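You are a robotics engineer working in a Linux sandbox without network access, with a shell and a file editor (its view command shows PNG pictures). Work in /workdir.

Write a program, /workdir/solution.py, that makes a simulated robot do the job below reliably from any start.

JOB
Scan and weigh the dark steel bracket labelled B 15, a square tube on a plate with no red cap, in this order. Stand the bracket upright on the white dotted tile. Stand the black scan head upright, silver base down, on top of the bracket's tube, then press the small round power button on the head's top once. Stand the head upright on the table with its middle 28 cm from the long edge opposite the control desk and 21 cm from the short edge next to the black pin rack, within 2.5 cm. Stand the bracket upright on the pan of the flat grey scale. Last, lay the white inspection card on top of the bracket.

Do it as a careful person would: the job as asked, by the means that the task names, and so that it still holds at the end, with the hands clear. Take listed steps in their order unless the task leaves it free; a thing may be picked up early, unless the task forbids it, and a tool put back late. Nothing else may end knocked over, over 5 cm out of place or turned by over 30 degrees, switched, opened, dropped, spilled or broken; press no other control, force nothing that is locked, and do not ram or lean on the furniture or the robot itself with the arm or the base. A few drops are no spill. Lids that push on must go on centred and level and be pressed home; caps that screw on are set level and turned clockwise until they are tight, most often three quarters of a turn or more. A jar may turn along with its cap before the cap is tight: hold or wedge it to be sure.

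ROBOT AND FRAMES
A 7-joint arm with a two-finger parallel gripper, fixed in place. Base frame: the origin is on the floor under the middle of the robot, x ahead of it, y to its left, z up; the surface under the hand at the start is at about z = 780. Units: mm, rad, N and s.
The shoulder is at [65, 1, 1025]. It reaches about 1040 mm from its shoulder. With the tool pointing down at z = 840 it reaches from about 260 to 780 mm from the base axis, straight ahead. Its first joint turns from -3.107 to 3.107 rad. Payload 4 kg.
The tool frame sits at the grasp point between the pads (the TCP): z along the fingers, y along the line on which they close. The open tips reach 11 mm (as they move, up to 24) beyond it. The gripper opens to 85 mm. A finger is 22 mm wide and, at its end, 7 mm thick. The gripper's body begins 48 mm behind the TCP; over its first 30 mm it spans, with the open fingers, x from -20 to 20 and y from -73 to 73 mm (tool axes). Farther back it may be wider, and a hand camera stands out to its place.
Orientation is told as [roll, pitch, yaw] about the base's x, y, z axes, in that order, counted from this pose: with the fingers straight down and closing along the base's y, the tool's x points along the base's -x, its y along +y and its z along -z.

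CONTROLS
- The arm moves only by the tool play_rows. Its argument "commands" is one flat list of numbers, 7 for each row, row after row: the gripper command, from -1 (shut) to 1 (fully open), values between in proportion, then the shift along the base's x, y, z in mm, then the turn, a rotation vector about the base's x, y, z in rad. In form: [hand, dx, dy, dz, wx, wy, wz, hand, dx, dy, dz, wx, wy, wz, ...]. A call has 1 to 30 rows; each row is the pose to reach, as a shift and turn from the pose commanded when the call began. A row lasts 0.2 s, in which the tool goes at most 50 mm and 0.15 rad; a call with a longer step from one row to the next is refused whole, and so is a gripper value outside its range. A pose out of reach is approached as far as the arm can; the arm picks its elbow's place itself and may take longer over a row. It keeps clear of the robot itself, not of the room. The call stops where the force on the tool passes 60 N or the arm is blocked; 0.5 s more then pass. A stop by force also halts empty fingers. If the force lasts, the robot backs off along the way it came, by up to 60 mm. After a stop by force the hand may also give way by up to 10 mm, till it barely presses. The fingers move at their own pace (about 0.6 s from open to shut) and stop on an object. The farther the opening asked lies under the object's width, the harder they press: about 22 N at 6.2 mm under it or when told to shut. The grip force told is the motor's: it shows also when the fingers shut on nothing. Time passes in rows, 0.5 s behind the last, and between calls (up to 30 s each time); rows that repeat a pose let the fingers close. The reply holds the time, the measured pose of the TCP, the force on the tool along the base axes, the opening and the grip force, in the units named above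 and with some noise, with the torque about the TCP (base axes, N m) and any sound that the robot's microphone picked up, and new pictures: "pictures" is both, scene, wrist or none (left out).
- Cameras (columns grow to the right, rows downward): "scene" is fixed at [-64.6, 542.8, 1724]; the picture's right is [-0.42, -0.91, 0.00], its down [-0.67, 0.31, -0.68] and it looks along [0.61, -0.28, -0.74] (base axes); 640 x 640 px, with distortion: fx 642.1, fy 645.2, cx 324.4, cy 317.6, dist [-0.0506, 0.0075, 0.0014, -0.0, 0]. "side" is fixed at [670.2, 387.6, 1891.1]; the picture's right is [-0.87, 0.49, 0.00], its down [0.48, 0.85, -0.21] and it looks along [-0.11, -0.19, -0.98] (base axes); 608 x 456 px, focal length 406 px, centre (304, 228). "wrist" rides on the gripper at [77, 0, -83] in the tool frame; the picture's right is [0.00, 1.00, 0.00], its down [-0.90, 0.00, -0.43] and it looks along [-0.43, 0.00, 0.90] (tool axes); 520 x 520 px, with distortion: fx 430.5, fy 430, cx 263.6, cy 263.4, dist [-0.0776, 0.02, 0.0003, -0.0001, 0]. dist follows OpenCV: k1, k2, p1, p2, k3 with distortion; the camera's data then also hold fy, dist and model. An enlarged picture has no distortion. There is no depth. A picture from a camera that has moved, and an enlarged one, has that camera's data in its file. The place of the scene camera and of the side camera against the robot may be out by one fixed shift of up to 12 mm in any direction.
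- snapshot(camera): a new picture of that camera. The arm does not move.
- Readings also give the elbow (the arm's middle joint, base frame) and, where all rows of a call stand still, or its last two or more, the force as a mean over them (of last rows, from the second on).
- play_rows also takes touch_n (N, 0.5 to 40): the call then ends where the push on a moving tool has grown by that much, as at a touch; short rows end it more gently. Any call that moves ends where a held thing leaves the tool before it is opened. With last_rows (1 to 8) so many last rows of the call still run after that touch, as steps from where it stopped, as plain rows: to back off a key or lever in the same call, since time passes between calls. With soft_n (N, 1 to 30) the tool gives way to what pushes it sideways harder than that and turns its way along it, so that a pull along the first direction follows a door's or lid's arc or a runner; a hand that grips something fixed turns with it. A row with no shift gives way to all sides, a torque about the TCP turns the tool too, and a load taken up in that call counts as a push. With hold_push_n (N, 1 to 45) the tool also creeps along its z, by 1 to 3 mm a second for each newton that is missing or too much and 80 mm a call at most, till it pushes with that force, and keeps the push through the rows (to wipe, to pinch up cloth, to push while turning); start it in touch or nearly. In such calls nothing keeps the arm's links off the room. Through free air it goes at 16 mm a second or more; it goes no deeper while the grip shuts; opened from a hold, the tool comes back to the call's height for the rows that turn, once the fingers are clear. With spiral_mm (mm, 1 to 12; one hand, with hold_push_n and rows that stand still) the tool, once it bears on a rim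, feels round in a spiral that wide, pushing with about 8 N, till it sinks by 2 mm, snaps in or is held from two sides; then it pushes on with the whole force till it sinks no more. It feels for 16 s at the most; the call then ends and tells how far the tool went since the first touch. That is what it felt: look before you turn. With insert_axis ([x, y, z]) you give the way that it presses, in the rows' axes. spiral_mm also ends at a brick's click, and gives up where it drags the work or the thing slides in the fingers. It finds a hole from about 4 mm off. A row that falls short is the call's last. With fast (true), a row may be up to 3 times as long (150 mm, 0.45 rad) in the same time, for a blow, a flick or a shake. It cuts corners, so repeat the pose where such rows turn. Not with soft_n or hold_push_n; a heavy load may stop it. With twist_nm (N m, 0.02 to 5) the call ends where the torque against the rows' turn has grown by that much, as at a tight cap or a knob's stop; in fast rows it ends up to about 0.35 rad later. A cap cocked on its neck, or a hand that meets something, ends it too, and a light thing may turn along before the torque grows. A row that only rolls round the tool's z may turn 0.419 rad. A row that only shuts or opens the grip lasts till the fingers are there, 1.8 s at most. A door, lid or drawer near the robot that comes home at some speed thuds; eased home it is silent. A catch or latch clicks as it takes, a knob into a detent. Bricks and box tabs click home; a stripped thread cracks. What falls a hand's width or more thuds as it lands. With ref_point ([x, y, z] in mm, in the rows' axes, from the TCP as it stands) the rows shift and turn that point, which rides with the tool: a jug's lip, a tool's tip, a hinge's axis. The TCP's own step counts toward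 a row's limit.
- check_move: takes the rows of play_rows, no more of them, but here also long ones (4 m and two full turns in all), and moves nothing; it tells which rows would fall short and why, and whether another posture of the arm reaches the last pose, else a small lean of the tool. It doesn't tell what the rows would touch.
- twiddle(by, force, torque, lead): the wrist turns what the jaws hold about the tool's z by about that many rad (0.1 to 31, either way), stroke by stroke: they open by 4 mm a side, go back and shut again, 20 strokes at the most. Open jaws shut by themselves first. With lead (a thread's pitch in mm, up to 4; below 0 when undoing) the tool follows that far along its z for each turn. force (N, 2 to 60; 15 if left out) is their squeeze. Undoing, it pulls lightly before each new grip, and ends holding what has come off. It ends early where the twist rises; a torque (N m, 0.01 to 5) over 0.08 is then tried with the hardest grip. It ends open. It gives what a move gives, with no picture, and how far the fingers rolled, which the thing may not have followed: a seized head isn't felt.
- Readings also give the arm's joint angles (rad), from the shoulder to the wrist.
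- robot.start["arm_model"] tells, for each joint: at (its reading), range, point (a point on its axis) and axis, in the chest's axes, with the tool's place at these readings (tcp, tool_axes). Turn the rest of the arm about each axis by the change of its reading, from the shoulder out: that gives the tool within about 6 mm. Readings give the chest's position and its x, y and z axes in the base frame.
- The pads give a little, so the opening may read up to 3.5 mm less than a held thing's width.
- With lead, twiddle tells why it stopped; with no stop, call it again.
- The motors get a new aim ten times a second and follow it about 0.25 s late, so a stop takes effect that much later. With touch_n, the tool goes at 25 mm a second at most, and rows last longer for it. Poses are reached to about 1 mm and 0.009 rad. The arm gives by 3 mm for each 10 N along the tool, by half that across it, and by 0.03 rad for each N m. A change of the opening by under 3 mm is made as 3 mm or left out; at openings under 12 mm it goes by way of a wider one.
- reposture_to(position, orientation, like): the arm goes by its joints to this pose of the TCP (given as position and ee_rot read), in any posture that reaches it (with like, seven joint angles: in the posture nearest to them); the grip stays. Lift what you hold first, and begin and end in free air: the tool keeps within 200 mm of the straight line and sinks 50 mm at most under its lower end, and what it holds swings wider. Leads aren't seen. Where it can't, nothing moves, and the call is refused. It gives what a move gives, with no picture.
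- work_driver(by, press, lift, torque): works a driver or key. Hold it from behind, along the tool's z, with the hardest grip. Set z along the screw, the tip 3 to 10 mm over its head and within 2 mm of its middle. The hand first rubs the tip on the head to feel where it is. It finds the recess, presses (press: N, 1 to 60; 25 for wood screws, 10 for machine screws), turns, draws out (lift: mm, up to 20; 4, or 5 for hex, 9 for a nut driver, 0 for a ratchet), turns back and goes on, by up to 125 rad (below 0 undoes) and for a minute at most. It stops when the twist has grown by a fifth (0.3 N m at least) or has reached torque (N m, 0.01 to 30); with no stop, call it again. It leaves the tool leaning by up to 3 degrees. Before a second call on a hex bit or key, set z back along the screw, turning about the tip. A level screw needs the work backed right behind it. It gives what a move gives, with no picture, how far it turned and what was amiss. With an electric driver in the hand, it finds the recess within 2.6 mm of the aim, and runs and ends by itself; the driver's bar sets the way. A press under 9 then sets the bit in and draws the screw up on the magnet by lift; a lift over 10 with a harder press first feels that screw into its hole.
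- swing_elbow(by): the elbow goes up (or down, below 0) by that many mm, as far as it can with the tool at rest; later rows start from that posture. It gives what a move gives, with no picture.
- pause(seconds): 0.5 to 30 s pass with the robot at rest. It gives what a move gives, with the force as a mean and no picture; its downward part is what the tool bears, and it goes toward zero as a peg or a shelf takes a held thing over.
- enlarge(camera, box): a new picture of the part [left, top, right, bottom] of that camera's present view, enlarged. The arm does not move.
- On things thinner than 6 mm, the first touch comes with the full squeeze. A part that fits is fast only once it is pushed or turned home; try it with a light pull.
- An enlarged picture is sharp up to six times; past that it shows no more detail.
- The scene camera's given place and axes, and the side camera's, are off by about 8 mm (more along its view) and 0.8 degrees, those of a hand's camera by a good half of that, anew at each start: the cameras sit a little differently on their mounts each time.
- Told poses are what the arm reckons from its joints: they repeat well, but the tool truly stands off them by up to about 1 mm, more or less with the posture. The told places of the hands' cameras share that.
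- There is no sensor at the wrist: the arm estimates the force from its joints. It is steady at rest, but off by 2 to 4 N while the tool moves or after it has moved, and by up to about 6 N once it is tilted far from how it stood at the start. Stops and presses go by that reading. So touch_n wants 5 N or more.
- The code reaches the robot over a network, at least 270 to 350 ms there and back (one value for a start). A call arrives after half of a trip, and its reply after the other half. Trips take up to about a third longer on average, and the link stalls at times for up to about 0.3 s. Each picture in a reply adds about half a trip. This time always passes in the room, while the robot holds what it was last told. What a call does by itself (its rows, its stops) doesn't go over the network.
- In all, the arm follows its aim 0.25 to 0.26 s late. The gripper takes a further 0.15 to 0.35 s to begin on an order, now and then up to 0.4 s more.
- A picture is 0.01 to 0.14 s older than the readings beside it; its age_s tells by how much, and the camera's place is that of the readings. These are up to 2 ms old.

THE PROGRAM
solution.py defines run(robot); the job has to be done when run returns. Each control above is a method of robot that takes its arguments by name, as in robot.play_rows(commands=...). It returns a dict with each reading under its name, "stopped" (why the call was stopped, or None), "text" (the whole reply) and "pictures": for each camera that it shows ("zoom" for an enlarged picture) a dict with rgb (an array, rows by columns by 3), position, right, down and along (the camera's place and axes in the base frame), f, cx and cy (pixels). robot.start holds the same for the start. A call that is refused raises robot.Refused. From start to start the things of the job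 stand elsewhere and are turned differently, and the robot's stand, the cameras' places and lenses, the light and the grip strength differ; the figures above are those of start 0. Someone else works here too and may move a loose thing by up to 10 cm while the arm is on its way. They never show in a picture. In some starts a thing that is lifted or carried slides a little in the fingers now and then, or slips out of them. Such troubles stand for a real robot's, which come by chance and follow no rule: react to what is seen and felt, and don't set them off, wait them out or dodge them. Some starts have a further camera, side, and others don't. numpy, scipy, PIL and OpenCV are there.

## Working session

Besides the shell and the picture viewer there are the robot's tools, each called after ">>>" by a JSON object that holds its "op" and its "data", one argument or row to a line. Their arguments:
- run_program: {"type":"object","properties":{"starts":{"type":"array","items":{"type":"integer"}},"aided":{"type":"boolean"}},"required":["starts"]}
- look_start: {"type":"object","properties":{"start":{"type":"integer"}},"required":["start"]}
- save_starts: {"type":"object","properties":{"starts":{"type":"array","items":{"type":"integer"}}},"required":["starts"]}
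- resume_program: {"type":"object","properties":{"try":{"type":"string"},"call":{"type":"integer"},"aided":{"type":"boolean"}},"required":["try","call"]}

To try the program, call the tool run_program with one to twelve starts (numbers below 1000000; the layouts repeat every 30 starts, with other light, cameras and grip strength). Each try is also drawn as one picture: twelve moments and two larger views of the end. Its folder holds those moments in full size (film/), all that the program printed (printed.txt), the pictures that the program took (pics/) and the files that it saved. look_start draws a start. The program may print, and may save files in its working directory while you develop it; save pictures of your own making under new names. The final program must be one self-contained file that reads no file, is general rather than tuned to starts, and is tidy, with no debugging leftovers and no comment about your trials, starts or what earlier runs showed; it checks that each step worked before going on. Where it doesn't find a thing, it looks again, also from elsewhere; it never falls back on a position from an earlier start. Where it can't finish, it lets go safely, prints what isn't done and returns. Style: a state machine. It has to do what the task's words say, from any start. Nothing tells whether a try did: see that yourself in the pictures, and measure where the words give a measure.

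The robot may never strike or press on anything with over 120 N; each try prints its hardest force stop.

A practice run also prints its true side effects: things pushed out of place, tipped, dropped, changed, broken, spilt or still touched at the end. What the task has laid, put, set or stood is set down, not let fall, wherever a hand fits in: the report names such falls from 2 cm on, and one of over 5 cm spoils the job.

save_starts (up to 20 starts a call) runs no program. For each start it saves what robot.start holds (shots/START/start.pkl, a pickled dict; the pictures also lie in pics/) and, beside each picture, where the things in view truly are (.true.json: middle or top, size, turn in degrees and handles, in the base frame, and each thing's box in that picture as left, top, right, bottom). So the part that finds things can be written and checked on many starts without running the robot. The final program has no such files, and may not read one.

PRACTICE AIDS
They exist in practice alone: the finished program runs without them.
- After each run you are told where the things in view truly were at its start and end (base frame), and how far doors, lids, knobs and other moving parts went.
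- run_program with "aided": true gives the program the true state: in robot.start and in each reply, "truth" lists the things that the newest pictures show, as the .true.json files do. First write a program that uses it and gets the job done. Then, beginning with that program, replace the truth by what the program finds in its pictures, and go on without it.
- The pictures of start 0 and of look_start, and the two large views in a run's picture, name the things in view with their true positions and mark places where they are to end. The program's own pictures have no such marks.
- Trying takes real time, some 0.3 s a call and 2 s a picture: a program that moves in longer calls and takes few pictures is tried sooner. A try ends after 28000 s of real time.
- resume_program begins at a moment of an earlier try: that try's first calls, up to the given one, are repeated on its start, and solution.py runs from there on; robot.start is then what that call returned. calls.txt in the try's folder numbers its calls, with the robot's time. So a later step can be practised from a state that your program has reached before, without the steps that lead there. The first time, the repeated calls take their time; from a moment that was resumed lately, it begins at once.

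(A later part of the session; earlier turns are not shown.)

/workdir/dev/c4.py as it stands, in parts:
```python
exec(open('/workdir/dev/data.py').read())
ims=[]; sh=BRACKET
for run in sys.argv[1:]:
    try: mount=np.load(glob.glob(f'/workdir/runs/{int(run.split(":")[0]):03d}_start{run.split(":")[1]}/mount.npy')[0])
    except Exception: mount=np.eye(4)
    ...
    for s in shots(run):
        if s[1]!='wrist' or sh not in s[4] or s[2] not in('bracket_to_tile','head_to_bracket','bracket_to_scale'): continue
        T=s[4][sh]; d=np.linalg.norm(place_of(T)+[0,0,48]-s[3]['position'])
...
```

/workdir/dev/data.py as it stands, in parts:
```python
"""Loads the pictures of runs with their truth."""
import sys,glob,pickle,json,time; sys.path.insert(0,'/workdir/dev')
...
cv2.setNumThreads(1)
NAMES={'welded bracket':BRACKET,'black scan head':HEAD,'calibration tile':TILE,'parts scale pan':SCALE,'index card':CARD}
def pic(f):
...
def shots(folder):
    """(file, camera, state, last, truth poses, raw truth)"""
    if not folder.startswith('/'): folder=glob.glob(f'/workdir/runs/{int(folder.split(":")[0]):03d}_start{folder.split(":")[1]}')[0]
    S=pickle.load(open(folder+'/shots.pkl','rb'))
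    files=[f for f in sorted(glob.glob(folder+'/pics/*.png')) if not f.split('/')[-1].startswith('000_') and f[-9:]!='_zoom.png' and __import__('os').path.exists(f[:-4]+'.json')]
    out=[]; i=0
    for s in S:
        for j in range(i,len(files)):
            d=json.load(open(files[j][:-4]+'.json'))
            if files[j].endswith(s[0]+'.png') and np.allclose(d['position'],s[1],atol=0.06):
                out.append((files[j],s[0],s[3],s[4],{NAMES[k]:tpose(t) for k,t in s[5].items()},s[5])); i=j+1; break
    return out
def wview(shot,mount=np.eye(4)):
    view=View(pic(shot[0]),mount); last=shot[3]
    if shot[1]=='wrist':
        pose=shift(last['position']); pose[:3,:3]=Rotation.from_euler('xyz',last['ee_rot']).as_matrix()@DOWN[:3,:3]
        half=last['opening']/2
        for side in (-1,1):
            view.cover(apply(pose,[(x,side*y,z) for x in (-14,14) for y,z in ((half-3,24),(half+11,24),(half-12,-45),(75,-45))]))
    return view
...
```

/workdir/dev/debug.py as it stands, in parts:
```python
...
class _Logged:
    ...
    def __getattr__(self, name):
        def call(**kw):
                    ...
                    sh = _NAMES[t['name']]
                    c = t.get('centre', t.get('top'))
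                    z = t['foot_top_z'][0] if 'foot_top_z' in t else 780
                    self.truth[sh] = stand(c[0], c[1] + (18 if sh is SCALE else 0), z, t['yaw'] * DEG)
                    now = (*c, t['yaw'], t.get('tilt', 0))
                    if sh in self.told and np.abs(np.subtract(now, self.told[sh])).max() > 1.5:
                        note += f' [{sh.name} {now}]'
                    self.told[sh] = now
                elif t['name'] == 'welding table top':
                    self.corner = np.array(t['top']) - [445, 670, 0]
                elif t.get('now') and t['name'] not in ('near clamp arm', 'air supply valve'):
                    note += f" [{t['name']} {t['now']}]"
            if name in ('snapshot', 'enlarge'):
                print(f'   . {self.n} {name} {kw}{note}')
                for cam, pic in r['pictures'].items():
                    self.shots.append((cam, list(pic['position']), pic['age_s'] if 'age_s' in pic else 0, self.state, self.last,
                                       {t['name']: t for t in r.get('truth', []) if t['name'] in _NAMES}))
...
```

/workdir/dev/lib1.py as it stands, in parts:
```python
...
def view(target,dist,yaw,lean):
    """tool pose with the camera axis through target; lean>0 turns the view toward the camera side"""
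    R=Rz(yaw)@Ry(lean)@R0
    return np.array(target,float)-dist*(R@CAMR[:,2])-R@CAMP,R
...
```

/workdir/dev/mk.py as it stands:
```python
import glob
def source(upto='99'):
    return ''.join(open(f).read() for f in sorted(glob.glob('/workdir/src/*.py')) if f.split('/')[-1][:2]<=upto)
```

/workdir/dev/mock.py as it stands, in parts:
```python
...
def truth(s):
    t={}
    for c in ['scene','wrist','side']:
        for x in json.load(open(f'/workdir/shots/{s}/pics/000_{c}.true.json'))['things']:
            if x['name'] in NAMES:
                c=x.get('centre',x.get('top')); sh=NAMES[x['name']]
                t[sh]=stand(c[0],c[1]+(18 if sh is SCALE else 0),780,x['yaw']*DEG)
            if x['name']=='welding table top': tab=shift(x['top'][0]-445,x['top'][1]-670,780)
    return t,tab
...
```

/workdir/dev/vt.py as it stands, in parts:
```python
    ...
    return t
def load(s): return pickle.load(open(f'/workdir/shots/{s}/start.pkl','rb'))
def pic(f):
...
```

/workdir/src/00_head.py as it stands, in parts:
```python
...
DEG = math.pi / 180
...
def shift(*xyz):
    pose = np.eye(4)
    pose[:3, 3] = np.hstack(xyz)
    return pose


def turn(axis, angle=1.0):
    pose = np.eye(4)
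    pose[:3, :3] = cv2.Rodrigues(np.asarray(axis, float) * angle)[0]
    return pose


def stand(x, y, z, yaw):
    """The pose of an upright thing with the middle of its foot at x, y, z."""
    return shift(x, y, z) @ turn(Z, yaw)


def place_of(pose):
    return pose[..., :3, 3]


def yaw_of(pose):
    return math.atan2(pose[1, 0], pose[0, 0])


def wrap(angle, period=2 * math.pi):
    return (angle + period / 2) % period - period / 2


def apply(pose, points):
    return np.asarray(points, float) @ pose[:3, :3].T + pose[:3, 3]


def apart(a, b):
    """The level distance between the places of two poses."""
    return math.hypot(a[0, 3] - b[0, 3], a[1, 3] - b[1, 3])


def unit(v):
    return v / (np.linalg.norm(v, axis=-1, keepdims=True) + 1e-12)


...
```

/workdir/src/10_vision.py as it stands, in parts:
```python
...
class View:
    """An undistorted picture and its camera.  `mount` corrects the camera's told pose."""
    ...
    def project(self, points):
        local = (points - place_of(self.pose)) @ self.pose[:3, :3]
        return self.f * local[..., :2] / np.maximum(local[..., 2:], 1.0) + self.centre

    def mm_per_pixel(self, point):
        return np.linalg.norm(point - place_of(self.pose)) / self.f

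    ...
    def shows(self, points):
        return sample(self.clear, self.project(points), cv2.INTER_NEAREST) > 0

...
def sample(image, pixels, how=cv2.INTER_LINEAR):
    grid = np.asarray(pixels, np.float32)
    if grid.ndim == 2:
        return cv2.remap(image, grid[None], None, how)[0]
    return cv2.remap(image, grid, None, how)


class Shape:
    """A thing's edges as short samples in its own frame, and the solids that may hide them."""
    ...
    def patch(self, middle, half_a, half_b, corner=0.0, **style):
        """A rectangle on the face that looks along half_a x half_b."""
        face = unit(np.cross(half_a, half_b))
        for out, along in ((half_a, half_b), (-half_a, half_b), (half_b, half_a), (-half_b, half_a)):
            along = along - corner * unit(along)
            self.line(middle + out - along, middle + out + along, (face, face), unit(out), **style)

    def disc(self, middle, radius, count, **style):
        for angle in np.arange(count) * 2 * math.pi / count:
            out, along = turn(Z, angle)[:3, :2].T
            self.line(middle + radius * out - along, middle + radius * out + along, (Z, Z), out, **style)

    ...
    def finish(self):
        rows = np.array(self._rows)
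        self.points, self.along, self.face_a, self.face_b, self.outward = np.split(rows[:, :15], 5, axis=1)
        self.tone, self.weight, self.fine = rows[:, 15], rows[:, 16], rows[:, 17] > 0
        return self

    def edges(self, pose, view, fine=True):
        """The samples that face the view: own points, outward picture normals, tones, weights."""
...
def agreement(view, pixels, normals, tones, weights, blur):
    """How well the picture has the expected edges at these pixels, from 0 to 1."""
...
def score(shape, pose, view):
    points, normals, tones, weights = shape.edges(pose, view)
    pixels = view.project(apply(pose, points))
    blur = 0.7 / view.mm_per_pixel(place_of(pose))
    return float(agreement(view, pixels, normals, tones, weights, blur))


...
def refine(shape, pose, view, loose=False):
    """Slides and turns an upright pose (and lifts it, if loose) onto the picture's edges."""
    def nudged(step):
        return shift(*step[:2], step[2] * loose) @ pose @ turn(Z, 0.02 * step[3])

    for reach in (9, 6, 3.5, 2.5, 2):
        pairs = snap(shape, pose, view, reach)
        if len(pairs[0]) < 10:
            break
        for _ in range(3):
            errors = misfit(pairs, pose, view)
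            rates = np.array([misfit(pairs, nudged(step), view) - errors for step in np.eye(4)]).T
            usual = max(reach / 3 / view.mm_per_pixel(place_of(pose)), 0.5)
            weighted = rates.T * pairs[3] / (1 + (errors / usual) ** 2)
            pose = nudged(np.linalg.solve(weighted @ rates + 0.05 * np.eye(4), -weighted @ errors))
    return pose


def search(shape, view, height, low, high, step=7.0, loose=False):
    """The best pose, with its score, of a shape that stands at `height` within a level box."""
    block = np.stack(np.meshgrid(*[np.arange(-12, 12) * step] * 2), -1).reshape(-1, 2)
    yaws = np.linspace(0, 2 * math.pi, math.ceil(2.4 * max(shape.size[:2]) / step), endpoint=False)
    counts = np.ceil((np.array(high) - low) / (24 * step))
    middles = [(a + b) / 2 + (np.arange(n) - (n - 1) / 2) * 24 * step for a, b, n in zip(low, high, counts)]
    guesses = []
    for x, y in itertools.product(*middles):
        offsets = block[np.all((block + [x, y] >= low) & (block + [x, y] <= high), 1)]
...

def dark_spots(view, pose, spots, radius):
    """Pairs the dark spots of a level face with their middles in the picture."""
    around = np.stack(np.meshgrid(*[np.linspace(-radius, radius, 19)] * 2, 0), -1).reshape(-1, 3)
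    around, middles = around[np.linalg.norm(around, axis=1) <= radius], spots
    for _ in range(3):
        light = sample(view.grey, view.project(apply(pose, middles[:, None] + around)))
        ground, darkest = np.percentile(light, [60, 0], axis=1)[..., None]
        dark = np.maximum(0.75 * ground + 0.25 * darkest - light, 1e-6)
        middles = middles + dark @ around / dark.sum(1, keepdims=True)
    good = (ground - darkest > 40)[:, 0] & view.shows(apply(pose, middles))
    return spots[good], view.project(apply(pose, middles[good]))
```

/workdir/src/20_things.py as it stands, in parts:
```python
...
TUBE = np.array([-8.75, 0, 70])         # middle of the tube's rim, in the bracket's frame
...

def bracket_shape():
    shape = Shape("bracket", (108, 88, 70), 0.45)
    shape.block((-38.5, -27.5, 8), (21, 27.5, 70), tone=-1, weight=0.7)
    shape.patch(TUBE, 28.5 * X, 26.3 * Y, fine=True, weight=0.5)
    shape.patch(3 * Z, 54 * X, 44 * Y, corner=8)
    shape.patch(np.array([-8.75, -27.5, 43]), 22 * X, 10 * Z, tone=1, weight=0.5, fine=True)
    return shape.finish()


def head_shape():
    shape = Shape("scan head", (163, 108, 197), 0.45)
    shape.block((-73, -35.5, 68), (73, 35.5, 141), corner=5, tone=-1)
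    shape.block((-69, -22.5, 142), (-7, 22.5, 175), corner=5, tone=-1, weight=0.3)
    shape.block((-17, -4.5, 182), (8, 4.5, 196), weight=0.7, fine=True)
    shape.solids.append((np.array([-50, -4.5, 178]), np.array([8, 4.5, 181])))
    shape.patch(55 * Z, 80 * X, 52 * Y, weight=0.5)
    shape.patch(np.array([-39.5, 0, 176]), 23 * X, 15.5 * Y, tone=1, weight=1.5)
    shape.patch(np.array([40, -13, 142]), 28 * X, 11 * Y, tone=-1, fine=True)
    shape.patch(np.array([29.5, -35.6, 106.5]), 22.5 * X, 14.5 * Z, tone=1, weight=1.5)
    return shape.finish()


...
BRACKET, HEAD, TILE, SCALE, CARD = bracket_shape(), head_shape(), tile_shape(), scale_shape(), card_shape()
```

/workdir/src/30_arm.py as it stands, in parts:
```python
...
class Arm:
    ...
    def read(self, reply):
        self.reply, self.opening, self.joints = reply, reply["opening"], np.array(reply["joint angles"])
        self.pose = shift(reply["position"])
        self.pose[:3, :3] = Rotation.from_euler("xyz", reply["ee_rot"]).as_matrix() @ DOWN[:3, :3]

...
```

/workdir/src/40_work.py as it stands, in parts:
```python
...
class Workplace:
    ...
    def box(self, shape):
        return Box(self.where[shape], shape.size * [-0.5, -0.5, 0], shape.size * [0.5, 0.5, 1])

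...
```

View /workdir/v/a.png

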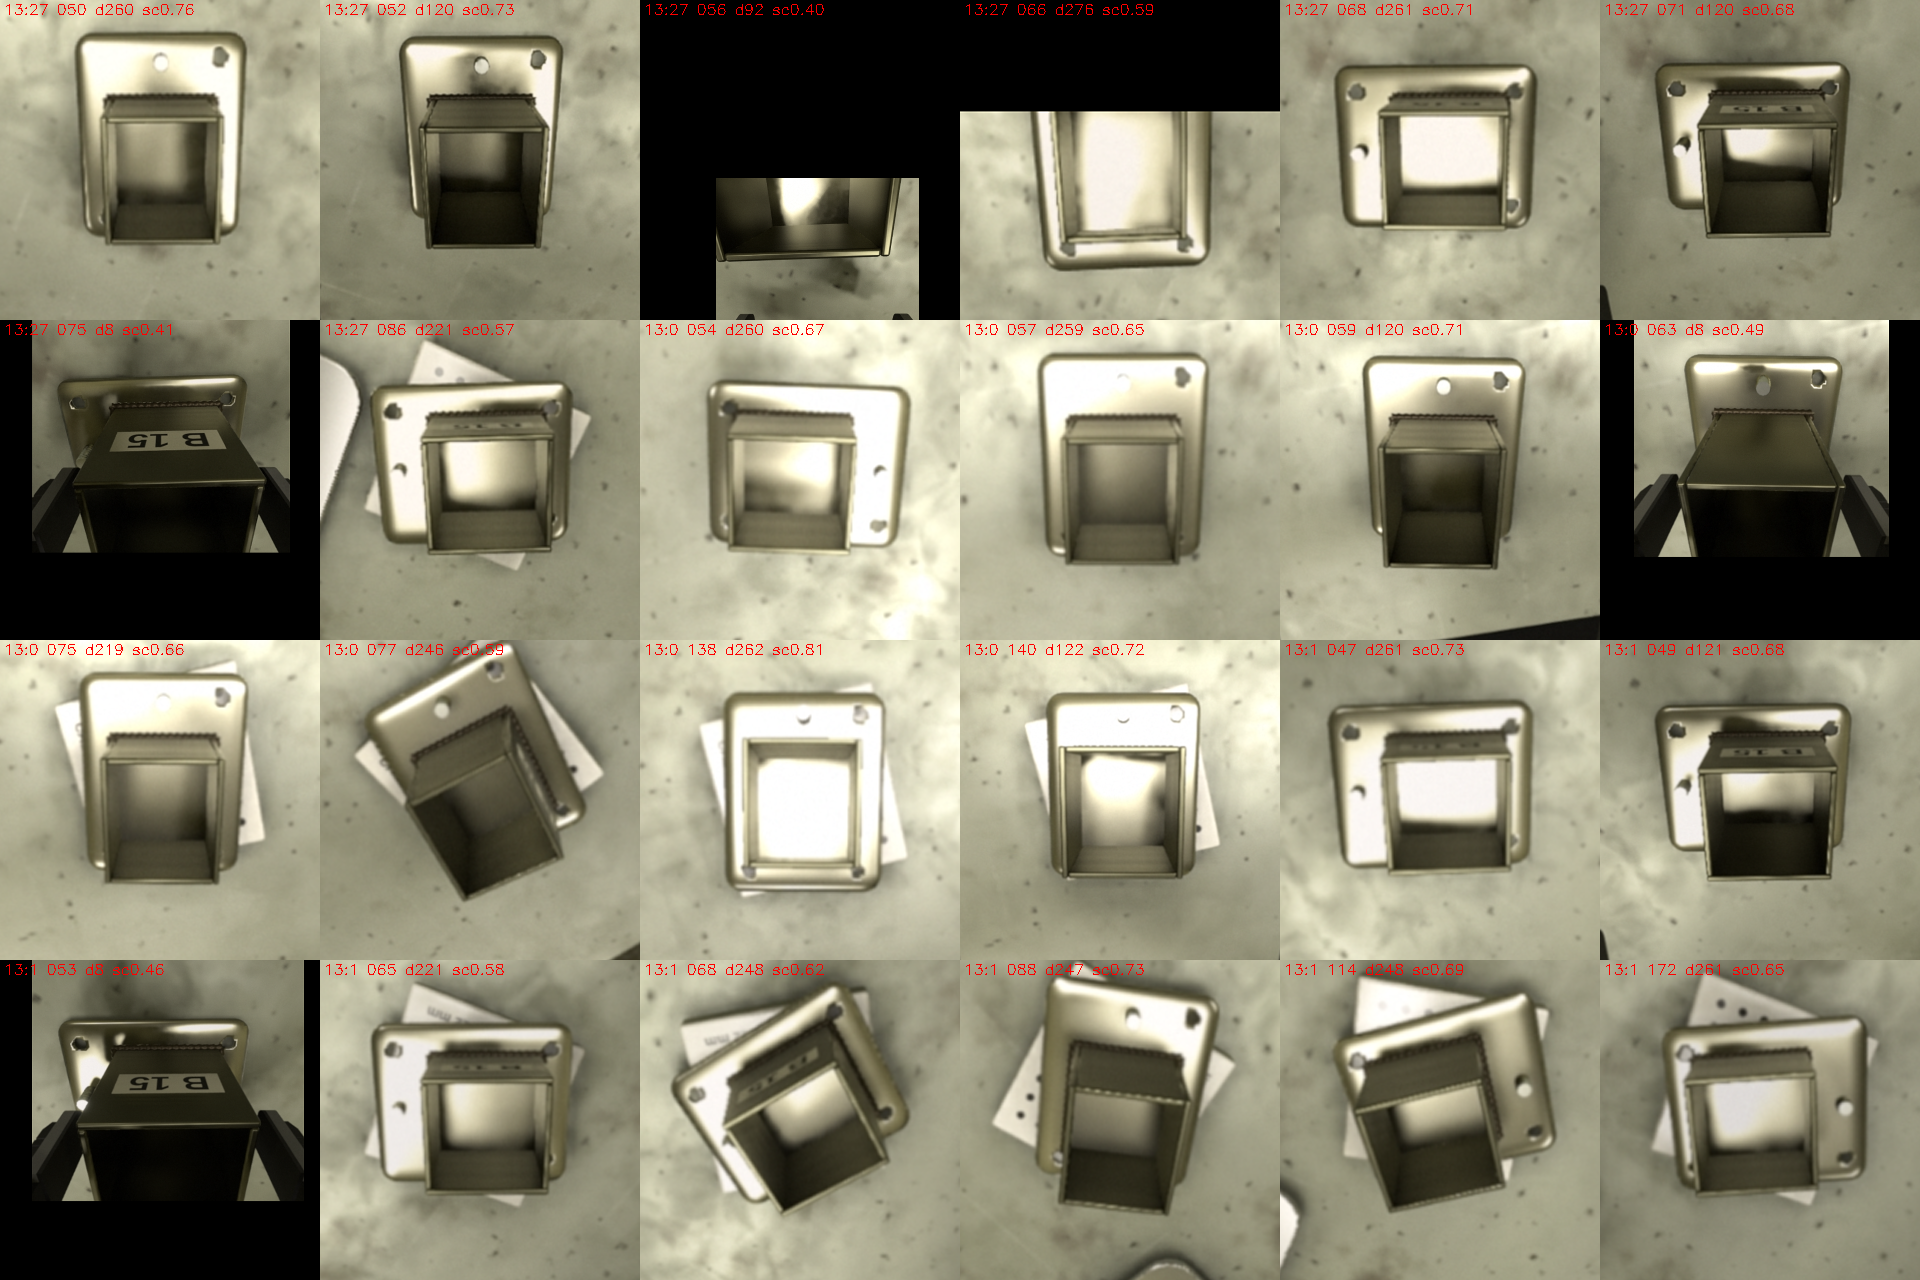

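```bash
cd /workdir; export OMP_NUM_THREADS=1 OPENBLAS_NUM_THREADS=1; cat > dev/c5.py <<'E'
exec(open('/workdir/dev/data.py').read())
sh=BRACKET; out=[]
g=np.arange(-65,65,0.25); G=np.stack(np.meshgrid(g,-g),-1)
data=[]
for run in ['13:27','13:0','13:1']:
    mount=np.load(glob.glob(f'/workdir/runs/{int(run.split(":")[0]):03d}_start{run.split(":")[1]}/mount.npy')[0]); n=0
    for s in shots(run):
        if s[1]!='wrist' or sh not in s[4] or s[2] not in('bracket_to_tile','head_to_bracket','bracket_to_scale'): continue
        T=s[4][sh]; d=np.linalg.norm(place_of(T)+[0,0,48]-s[3]['position'])
        if not 100<d<280 or apart(T,shift(s[3]['position']))>60 or s[3]['opening']<80 or (HEAD in s[4] and apart(s[4][HEAD],T)<50): continue
        v=wview(s,mount); data.append((v,refine(sh,T,v))); n+=1
        if n>7: break
for z in (3,6,70):
    acc=[]
    for v,P in data:
        px=v.project(apply(P,np.dstack([G,np.full(G.shape[:2],z)])))
        im=cv2.GaussianBlur(sample(v.grey,px),(0,0),1.5); acc.append(np.hypot(cv2.Sobel(im,-1,1,0),cv2.Sobel(im,-1,0,1))/(im+30))
    a=np.median(acc,0); a=cv2.cvtColor(np.clip(a/np.percentile(a,99.5)*255,0,255).astype(np.uint8),cv2.COLOR_GRAY2BGR)
    for t in range(-60,61,10):
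        cv2.putText(a,str(t),(int((t+65)*4)-8,12),0,0.35,(0,255,255),1); cv2.putText(a,str(t),(0,int((65-t)*4)+3),0,0.35,(0,255,255),1)
        for u in range(-60,61,10): cv2.circle(a,(int((t+65)*4),int((65-u)*4)),1,(0,0,255),-1)
    out.append(a)
cv2.imwrite('v/a.png',np.hstack(out))
# clutter map
gx=np.arange(-40,900,2.); gy=np.arange(-40,1380,2.); G=np.stack(np.meshgrid(gx,gy,indexing='ij'),-1); acc=[]
for s in range(30):
    st=pickle.load(open(f'shots/{s}/start.pkl','rb')); top=None
    for c in ['scene','wrist','side']:
        try: top=top or [x for x in json.load(open(f'shots/{s}/pics/000_{c}.true.json'))['things'] if x['name']=='welding table top'][0]['top']
        except Exception: pass
    if top is None: continue
    v=View(st['pictures']['scene']); P=np.dstack([G+np.array(top[:2])-[445,670],np.full(G.shape[:2],780)])
    acc.append(cv2.remap(v.rgb,v.project(P).astype(np.float32),None,cv2.INTER_LINEAR)[::-1,::-1,::-1])
print(len(acc))
acc=np.array(acc); m=np.where(acc.sum(3,keepdims=True)>0,acc,np.nan)
a=np.vstack([np.nanmean(m,0),np.nanmin(m,0)]); a=np.nan_to_num(a).astype(np.uint8).copy()
for k in (0,470):
  for y in range(0,1400,100):
    cv2.putText(a,str(y),(int((1380-y)/2)-10,k+466),0,0.35,(0,255,255),1)
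    for x in range(0,900,100): cv2.circle(a,(int((1378-y)/2),k+int((898-x)/2)),1,(0,0,255),-1)
cv2.imwrite('v/b.png',cv2.resize(a,None,fx=1.5,fy=1.5))
E
python3 dev/c5.py 2>&1 | grep -v -i warn
```

```text
30
```

View /workdir/v/a.png

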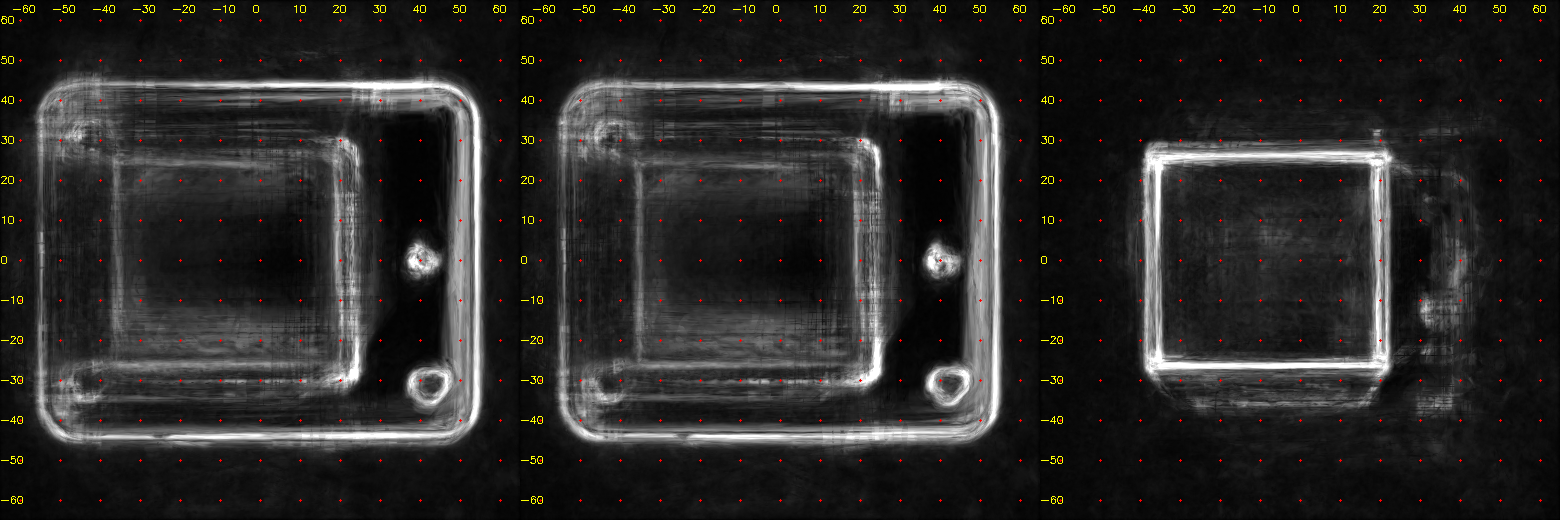

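View /workdir/v/b.png

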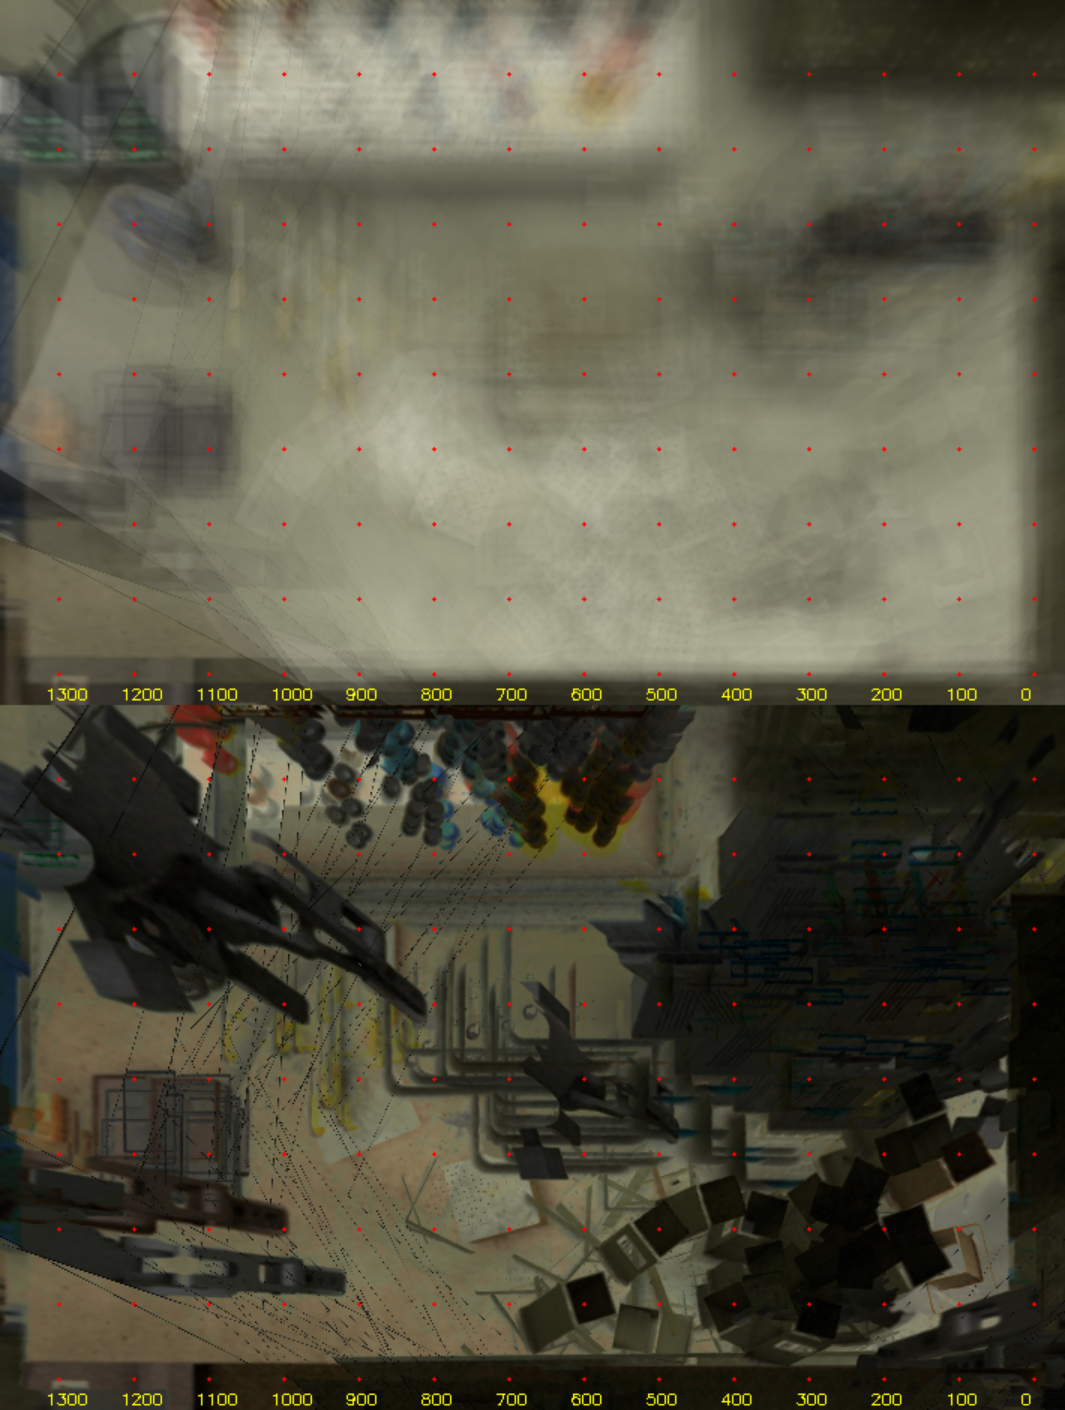

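```bash
cd /workdir; export OMP_NUM_THREADS=1 OPENBLAS_NUM_THREADS=1; cat > dev/c6.py <<'E'
exec(open('/workdir/dev/data.py').read())
gx=np.arange(-20,660,2.5); gy=np.arange(500,1300,2.5); G=np.stack(np.meshgrid(gx,gy,indexing='ij'),-1); acc=[]
for s in range(30):
    T={}
    for s2 in (s,s+30):
      for c in ['scene','wrist','side']:
        try: T.update({x['name']:x for x in json.load(open(f'shots/{s2}/pics/000_{c}.true.json'))['things']})
        except Exception: pass
    st=pickle.load(open(f'shots/{s}/start.pkl','rb')); corner=np.array(T['welding table top']['top'][:2])-[445,670]
    c=np.array(T['index card']['centre'][:2])-corner; print(s,corner,c,end=' | ')
    v=View(st['pictures']['scene']); P=np.dstack([G+corner,np.full(G.shape[:2],780)])
    im=cv2.remap(v.rgb,v.project(P).astype(np.float32),None,cv2.INTER_LINEAR)[::-1,::-1,::-1].copy(); cv2.putText(im,str(s),(3,260),0,0.6,(0,0,255),2)
    acc.append(im)
cv2.imwrite('v/a.png',np.vstack([np.hstack(acc[i:i+6]) for i in range(0,30,6)]))
E
python3 dev/c6.py
```

```text
0 [ 220. -280.] [371. 881.] | 1 [ 220. -480.] [444. 969.] | 2 [ 220. -330.] [342. 832.] | 3 [ 270. -280.] [265. 692.] | 4 [ 170. -280.] [295. 968.] | 5 [ 220. -280.] [258. 569.] | 6 [ 270. -230.] [334. 782.] | 7 [ 220. -230.] [342. 745.] | 8 [ 270. -280.] [306. 588.] | 9 [ 220. -280.] [323. 883.] | 10 [ 220. -330.] [274. 805.] | 11 [ 220. -230.] [259. 876.] | 12 [ 220. -230.] [257. 988.] | 13 [ 270. -280.] [267. 620.] | 14 [ 270. -330.] [257. 835.] | 15 [ 270. -230.] [341. 824.] | 16 [ 220. -230.] [320. 809.] | 17 [ 170. -330.] [281. 830.] | 18 [ 220. -280.] [401. 883.] | 19 [ 220. -280.] [324. 878.] | 20 [ 270. -330.] [296. 893.] | 21 [ 170. -280.] [287. 752.] | 22 [ 220. -280.] [298. 808.] | 23 [ 270. -230.] [384. 817.] | 24 [ 170. -280.] [385.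 556.] | 25 [ 270. -280.] [387. 843.] | 26 [ 270. -230.] [237. 590.] | 27 [ 270. -330.] [290. 963.] | 28 [ 270. -280.] [382. 886.] | 29 [ 170. -280.] [270. 848.] | 
```

View /workdir/v/a.png

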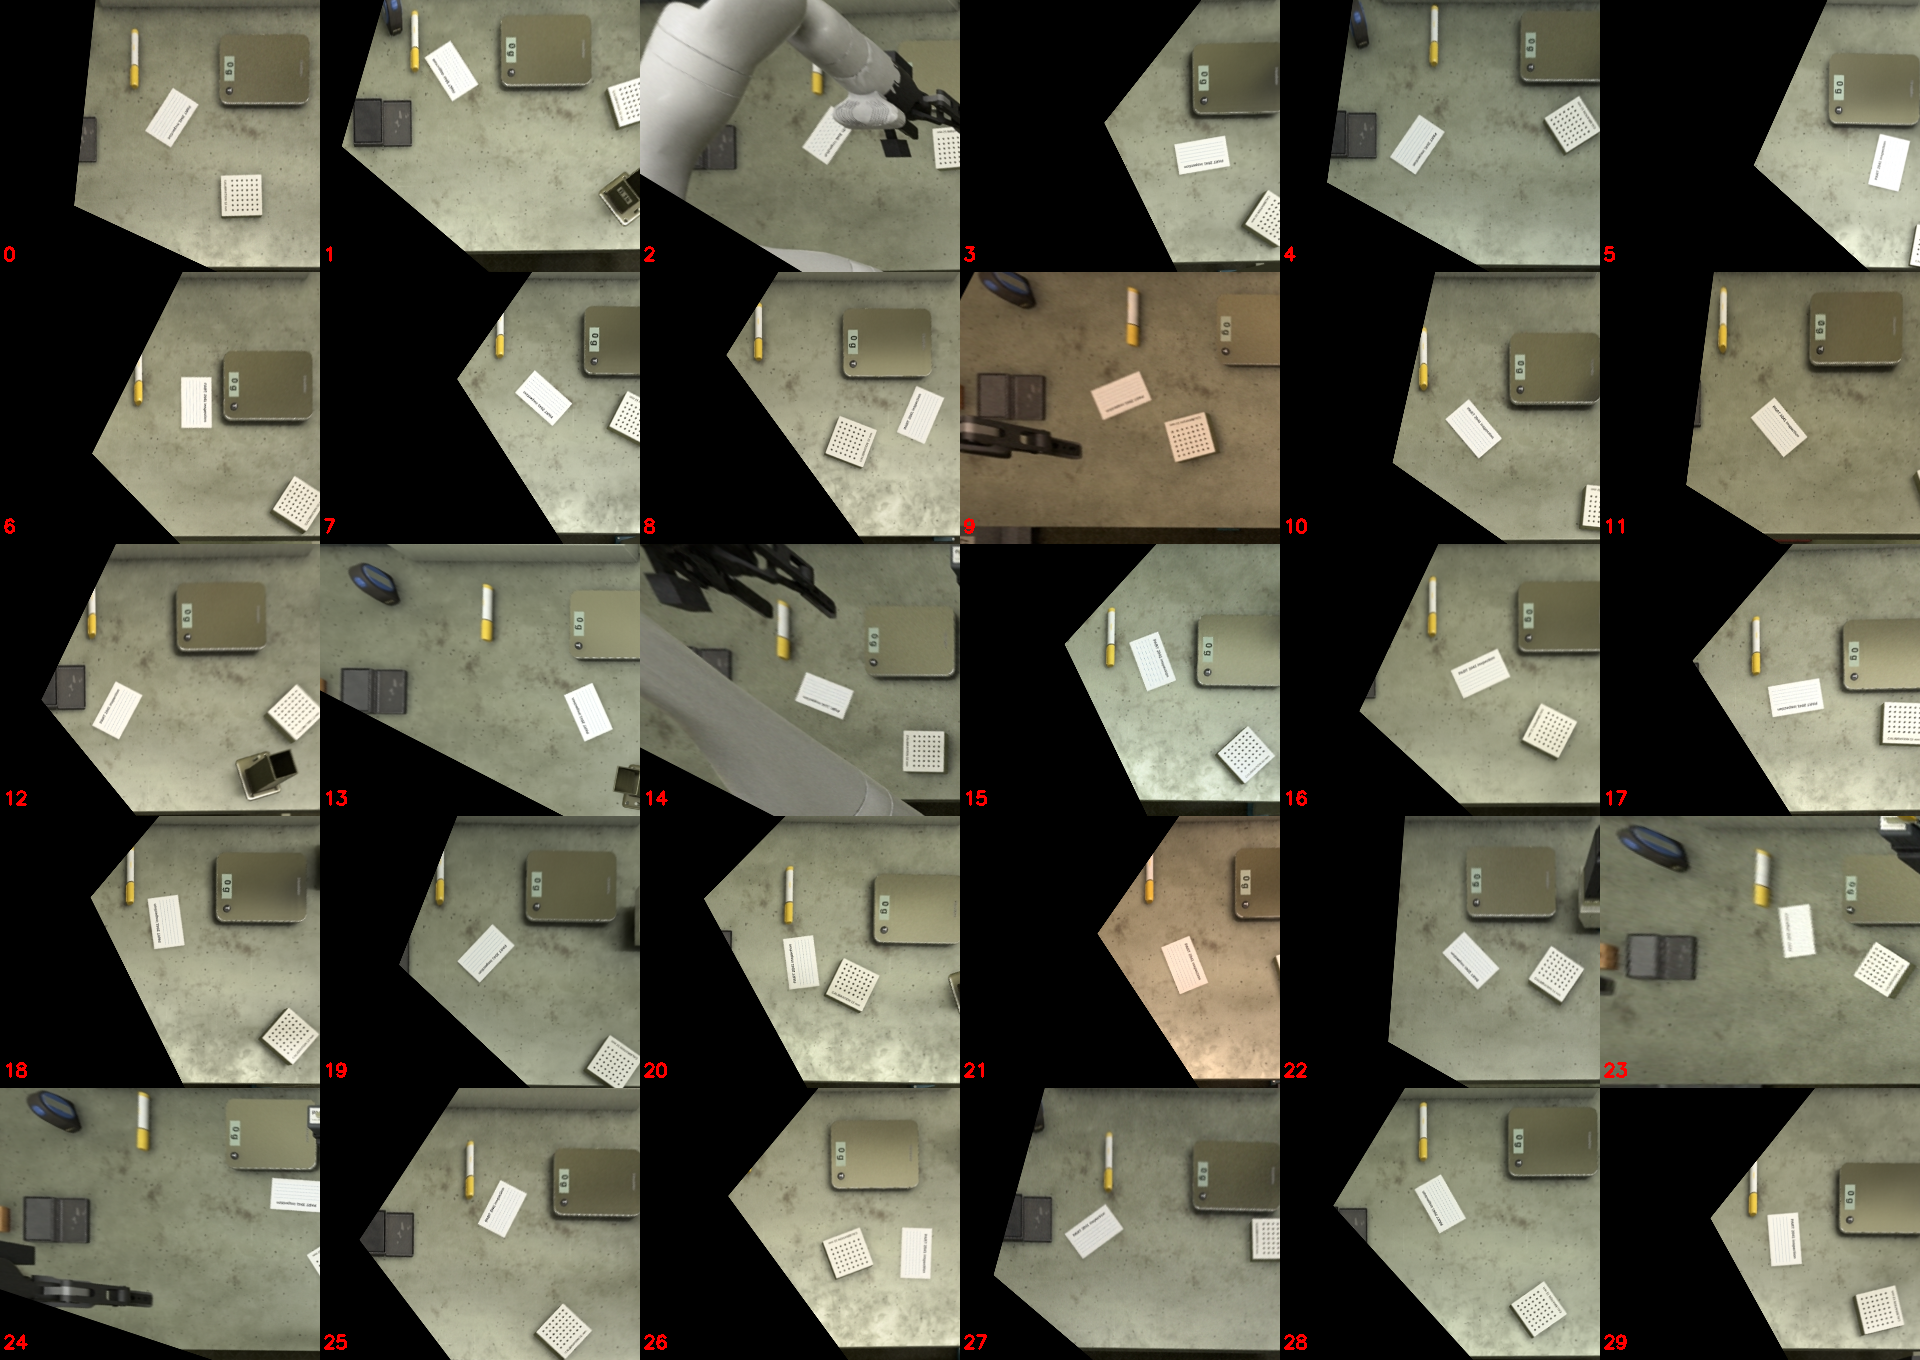

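```bash
cd /workdir; export OMP_NUM_THREADS=1 OPENBLAS_NUM_THREADS=1; cat > dev/ev.py <<'E'
"""python3 dev/ev.py shape runs... : finds the shape in all fitting wrist pictures of the runs."""
exec(open('/workdir/dev/data.py').read())
from multiprocessing import Pool
def cases(name,runs):
    out=[]
    for run in runs:
        for folder in sorted(glob.glob(f'/workdir/runs/{int(run):03d}_start*')):
            try: mount=np.load(folder+'/mount.npy')
            except Exception: continue
            seen=[]
            for s in shots(folder):
                for sh,T in s[4].items():
                    if s[1]!='wrist' or sh.name.split()[-1]!=name or s[2]=='calibrate' or s[3]['opening']<80: continue
                    t=[t for t in s[5].values() if NAMES[t['name']] is sh][0]
                    if t.get('tilt',0)>1 or any(o is not sh and apart(P,T)<70 and P[2,3]>T[2,3] for o,P in s[4].items()): continue
                    d=json.load(open(s[0][:-4]+'.json')); ray=place_of(T)+[0,0,sh.size[2]/2]-d['position']
                    key=np.r_[d['position'],place_of(T)]
                    if np.linalg.norm(ray)>480 or unit(ray)@d['along']<0.9 or any(np.abs(key-k).max()<8 for k in seen): continue
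                    seen.append(key); out.append((s[0],s[3],mount,name,T,np.linalg.norm(place_of(T)+[0,0,sh.size[2]*0.65]-s[3]['position'])))
    return out
def one(c):
    f,last,mount,name,T,d=c; sh=[s for s in NAMES.values() if s.name.split()[-1]==name][0]
    v=wview((f,'wrist','',last),mount); t0=time.process_time(); m=place_of(T)[:2]+np.random.RandomState(1).uniform(-4,4,2)
    p,sc=search(sh,v,T[2,3],m-130,m+130); t0=time.process_time()-t0
    other=search(sh,v,T[2,3]+(16 if T[2,3]<790 else -16),m-130,m+130)[1] if name=='bracket' else 0
    if p is None: return f,d,0,99,99,other,t0
    return f,d,sc,apart(p,T),wrap(yaw_of(p)-yaw_of(T),math.pi if sh is CARD else 2*math.pi)/DEG,other,t0
if __name__=='__main__':
    with Pool(2) as P: R=P.map(one,cases(sys.argv[1],sys.argv[2:]))
    for lo,hi in ((0,30),(30,90),(90,170),(170,600)):
        r=np.array([x[1:] for x in R if lo<=x[1]<hi])
        if len(r): print(f'd {lo}-{hi}: n {len(r)} score',np.percentile(r[:,1],[0,10,50,100]),'err',np.percentile(r[:,2],[50,90,100]),'yaw',np.percentile(np.abs(r[:,3]),[50,90,100]),'level margin',np.percentile(r[:,1]-r[:,4],[0,10,50]),'t %.2f'%r[:,5].mean())
    for x in sorted([x for x in R if x[1]>=30 and (x[3]>3.5 or abs(x[4])>3 or x[2]<0.55 or x[2]<x[5])],key=lambda x:x[2])[:12]: print(x[0][14:],'d %.0f sc %.2f err %.1f yaw %.1f other %.2f'%x[1:6])
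E
python3 dev/ev.py bracket 13; python3 - <<'E'
def sub(f,a,b):
    s=open(f).read(); assert s.count(a)==1,(f,a,s.count(a)); open(f,'w').write(s.replace(a,b))
f='/workdir/src/10_vision.py'
s=open(f).read()
a=s.index("def search("); b=s.index("def dark_spots(")
s=s[:a]+'''def level_grid(count, step):
    ticks = (np.arange(count) - (count - 1) / 2) * step
    return np.stack(np.meshgrid(ticks, ticks, 0), -1).reshape(-1, 3)


def best_shift(shape, pose, view, shifts, step):
    """The score and pose of the best of these shifts, which lie `step` mm apart."""
    fine = step < 4
    points, normals, tones, weights = (a[::2 - fine].astype(np.float32) for a in shape.edges(pose, view, fine))
    local = ((shifts @ view.pose[:3, :3]).astype(np.float32)[:, None]
             + apply(np.linalg.inv(view.pose) @ pose, points).astype(np.float32))
    pixels = local[..., :2] * (np.float32(view.f) / local[..., 2:]) + view.centre.astype(np.float32)
    scores = agreement(view, pixels, normals, tones, weights, 0.5 * step / view.mm_per_pixel(place_of(pose)))
    return scores.max(), shift(shifts[scores.argmax()]) @ pose


def leaders(hits, count):
    """The poses of the best (score, pose) hits that differ from each other."""
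    poses = []
    for _, pose in sorted(hits, key=lambda hit: -hit[0]):
        if all(apart(pose, other) > 9 or abs(wrap(yaw_of(pose) - yaw_of(other))) > 0.2 for other in poses):
            poses.append(pose)
        if len(poses) == count:
            break
    return poses


def settle(shape, guesses, view, loose=False):
    """The best pose within a few mm and degrees of any of the guesses, and its score."""
    hits = [best_shift(shape, guess @ turn(Z, angle), view, level_grid(9, 1.8), 2.2)
            for guess in guesses for angle in np.arange(-3, 4) * 4.5 / max(shape.size[:2])]
    poses = [refine(shape, pose, view, loose) for pose in (guesses if loose else leaders(hits, 4))]
    return max(((pose, score(shape, pose, view)) for pose in poses), key=lambda hit: hit[1], default=(None, 0.0))


def search(shape, view, height, low, high, step=7.0, loose=False):
    """The best pose, with its score, of a shape that stands at `height` within a level box."""
    block = level_grid(20, step)
    yaws = np.linspace(0, 2 * math.pi, math.ceil(2.4 * max(shape.size[:2]) / step), endpoint=False)
    counts = np.ceil((np.array(high) - low) / (20 * step))
    middles = [(a + b) / 2 + (np.arange(n) - (n - 1) / 2) * 20 * step for a, b, n in zip(low, high, counts)]
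    hits = []
    for x, y in itertools.product(*middles):
        shifts = block[view.shows(block + [x, y, height + shape.size[2] / 2])]
        if len(shifts):
            hits += [best_shift(shape, stand(x, y, height, yaw), view, shifts, step) for yaw in yaws]
    return settle(shape, leaders(hits, 16), view, loose)


'''+s[b:]
open(f,'w').write(s)
sub(f,"    for reach in (9, 6, 3.5, 2.5, 2):","    for reach in (9, 6, 3.5, 2.5, 2) if loose else (2, 1.5):")
E
python3 dev/ev.py bracket 13
```

```text
d 0-30: n 6 score [0.26 0.29 0.44 0.52] err [ 5.11 12.58 12.98] yaw [ 1.58 48.96 95.55] level margin [-0.05 -0.04  0.08] t 0.16
d 90-170: n 7 score [0.64 0.64 0.68 0.73] err [1.09 1.55 1.66] yaw [0.22 0.69 0.7 ] level margin [0.09 0.11 0.27] t 0.20
d 170-600: n 27 score [0.46 0.54 0.65 0.77] err [ 1.76  6.46 14.04] yaw [  0.8   37.68 178.45] level margin [-0.17 -0.03  0.05] t 0.20
013_start1/pics/025_wrist.png d 259 sc 0.46 err 3.3 yaw 5.7 other 0.47
013_start27/pics/127_wrist.png d 296 sc 0.51 err 1.5 yaw 0.8 other 0.49
013_start27/pics/090_wrist.png d 249 sc 0.54 err 2.3 yaw 0.2 other 0.61
013_start27/pics/113_wrist.png d 382 sc 0.54 err 11.2 yaw -90.5 other 0.71
013_start1/pics/068_wrist.png d 251 sc 0.56 err 8.4 yaw 85.6 other 0.59
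013_start0/pics/077_wrist.png d 249 sc 0.58 err 5.2 yaw 1.6 other 0.56
013_start0/pics/031_wrist.png d 248 sc 0.60 err 14.0 yaw -178.5 other 0.54
013_start27/pics/164_wrist.png d 382 sc 0.60 err 0.8 yaw -2.2 other 0.61
013_start1/pics/172_wrist.png d 264 sc 0.67 err 1.8 yaw -0.6 other 0.68
013_start27/pics/130_wrist.png d 318 sc 0.68 err 5.1 yaw -1.0 other 0.72
013_start1/pics/114_wrist.png d 251 sc 0.70 err 2.9 yaw -3.7 other 0.55
013_start1/pics/088_wrist.png d 250 sc 0.72 err 3.1 yaw 3.1 other 0.56
d 0-30: n 6 score [0.42 0.43 0.47 0.52] err [ 1.13  7.87 13.76] yaw [  0.66  90.99 179.9 ] level margin [0.08 0.09 0.11] t 0.17
d 90-170: n 7 score [0.64 0.66 0.68 0.74] err [0.86 2.69 3.42] yaw [0.7  1.08 1.1 ] level margin [0.01 0.09 0.22] t 0.20
d 170-600: n 27 score [0.53 0.59 0.67 0.82] err [1.83 3.5  4.4 ] yaw [0.58 1.84 3.54] level margin [-0.08 -0.01  0.06] t 0.21
013_start27/pics/127_wrist.png d 296 sc 0.53 err 1.1 yaw 0.2 other 0.49
013_start0/pics/077_wrist.png d 249 sc 0.61 err 4.4 yaw -0.9 other 0.55
013_start0/pics/057_wrist.png d 262 sc 0.62 err 3.3 yaw -0.1 other 0.64
013_start27/pics/090_wrist.png d 249 sc 0.66 err 3.3 yaw -1.0 other 0.67
013_start1/pics/172_wrist.png d 264 sc 0.66 err 3.5 yaw 2.0 other 0.68
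013_start27/pics/050_wrist.png d 263 sc 0.70 err 3.8 yaw -0.9 other 0.60
013_start1/pics/114_wrist.png d 251 sc 0.70 err 3.1 yaw -3.5 other 0.68
013_start27/pics/130_wrist.png d 318 sc 0.73 err 1.5 yaw -0.6 other 0.80
```

```bash
cd /workdir; export OMP_NUM_THREADS=1 OPENBLAS_NUM_THREADS=1; python3 - <<'E'
f='/workdir/src/20_things.py'
s=open(f).read()
a=s.index("def bracket_shape"); b=s.index("def head_shape(")
s=s[:a]+'''def bracket_shape():
    shape = Shape("bracket", (108, 88, 70), 0.45)
    shape.block((-38.5, -27.5, 11), (21, 27.5, 70), tone=-1, weight=0.7)
    shape.solids = [(TUBE + wall - (half + 64 * Z), TUBE + wall + half - Z) for side in (-1, 1)
                    for wall, half in ((side * 28.5 * X, X / 2 + 27 * Y), (side * 26.3 * Y, Y / 2 + 29 * X))]
    shape.patch(TUBE, 27.2 * X, 25 * Y, fine=True, weight=0.4)
    shape.patch(TUBE - 64 * Z, 27.2 * X, 25 * Y, tone=1, weight=0.5)
    shape.patch(TUBE - 63 * Z, 33 * X, 30.7 * Y, corner=4, tone=-1, weight=0.5)
    shape.patch(3 * Z, 54.2 * X, 43.8 * Y, corner=8, tone=-1, weight=1.2)
    for hole in ((42, -31.5, 6), (-42.5, -31.5, 6), (-42.5, 31.5, 6)):
        shape.disc(np.array(hole), 4, 6, fine=True, weight=0.7)
    shape.patch(np.array([-8.75, -27.5, 43]), 22 * X, 10 * Z, tone=1, weight=0.5, fine=True)
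    return shape.finish()


'''+s[b:]
open(f,'w').write(s)
E
python3 dev/ev.py bracket 13; cat > dev/c7.py <<'E'
exec(open('/workdir/dev/ev.py').read().split("if __name__")[0])
sh=BRACKET; C=[c for c in cases('bracket',sys.argv[1:]) if c[5]>60]; ims=[]
for c in C[::max(1,len(C)//12)][:12]:
    f,last,mount,name,T,d=c; v=wview((f,'wrist','',last),mount); P,sc=settle(sh,[T],v)
    cc=v.project(apply(T,[-4,0,35])); r=80/v.mm_per_pixel(place_of(T)+[0,0,35]); k=230/r
    M=np.array([[1,0,r-cc[0]],[0,1,r-cc[1]]])*k; im=cv2.warpAffine(v.rgb[:,:,::-1].copy(),M,(460,460),flags=cv2.INTER_CUBIC)
    p,n,t,w=sh.edges(P,v)
    for u in v.project(apply(P,p)): cv2.circle(im,tuple(np.round(M@np.r_[u,1]).astype(int).tolist()),1,(0,0,255),-1)
    cv2.putText(im,f"{f[18:-10]} sc{sc:.2f} e{apart(P,T):.1f}",(3,14),0,0.5,(0,0,255),1); ims.append(im)
cv2.imwrite('v/a.png',np.vstack([np.hstack(ims[i:i+4]) for i in range(0,len(ims),4)]))
E
python3 dev/c7.py 13
```

```text
d 0-30: n 6 score [0.41 0.41 0.45 0.59] err [ 1.8  16.06 29.78] yaw [0.12 1.28 2.04] level margin [0.05 0.07 0.12] t 0.22
d 90-170: n 7 score [0.46 0.51 0.6  0.71] err [1.47 2.51 3.16] yaw [0.18 0.86 0.94] level margin [0.04 0.07 0.18] t 0.27
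d 170-600: n 27 score [0.41 0.49 0.59 0.69] err [ 1.99  4.2  16.56] yaw [ 0.45  1.53 90.  ] level margin [-0.13 -0.04  0.11] t 0.29
013_start27/pics/127_wrist.png d 296 sc 0.41 err 16.6 yaw -90.0 other 0.36
013_start0/pics/057_wrist.png d 262 sc 0.43 err 4.2 yaw -0.3 other 0.56
013_start1/pics/025_wrist.png d 259 sc 0.43 err 4.3 yaw 1.5 other 0.46
013_start0/pics/163_wrist.png d 142 sc 0.46 err 0.5 yaw 0.8 other 0.42
013_start27/pics/050_wrist.png d 263 sc 0.52 err 2.4 yaw 1.7 other 0.59
013_start27/pics/130_wrist.png d 318 sc 0.52 err 3.5 yaw -1.6 other 0.50
013_start0/pics/154_wrist.png d 231 sc 0.53 err 0.4 yaw 0.7 other 0.43
013_start1/pics/065_wrist.png d 223 sc 0.53 err 1.3 yaw 0.1 other 0.42
013_start0/pics/159_wrist.png d 278 sc 0.55 err 2.4 yaw 0.8 other 0.61
013_start27/pics/052_wrist.png d 123 sc 0.55 err 3.2 yaw 0.9 other 0.37
013_start0/pics/077_wrist.png d 249 sc 0.57 err 4.2 yaw -0.4 other 0.42
013_start1/pics/172_wrist.png d 264 sc 0.58 err 3.6 yaw -0.9 other 0.47
```

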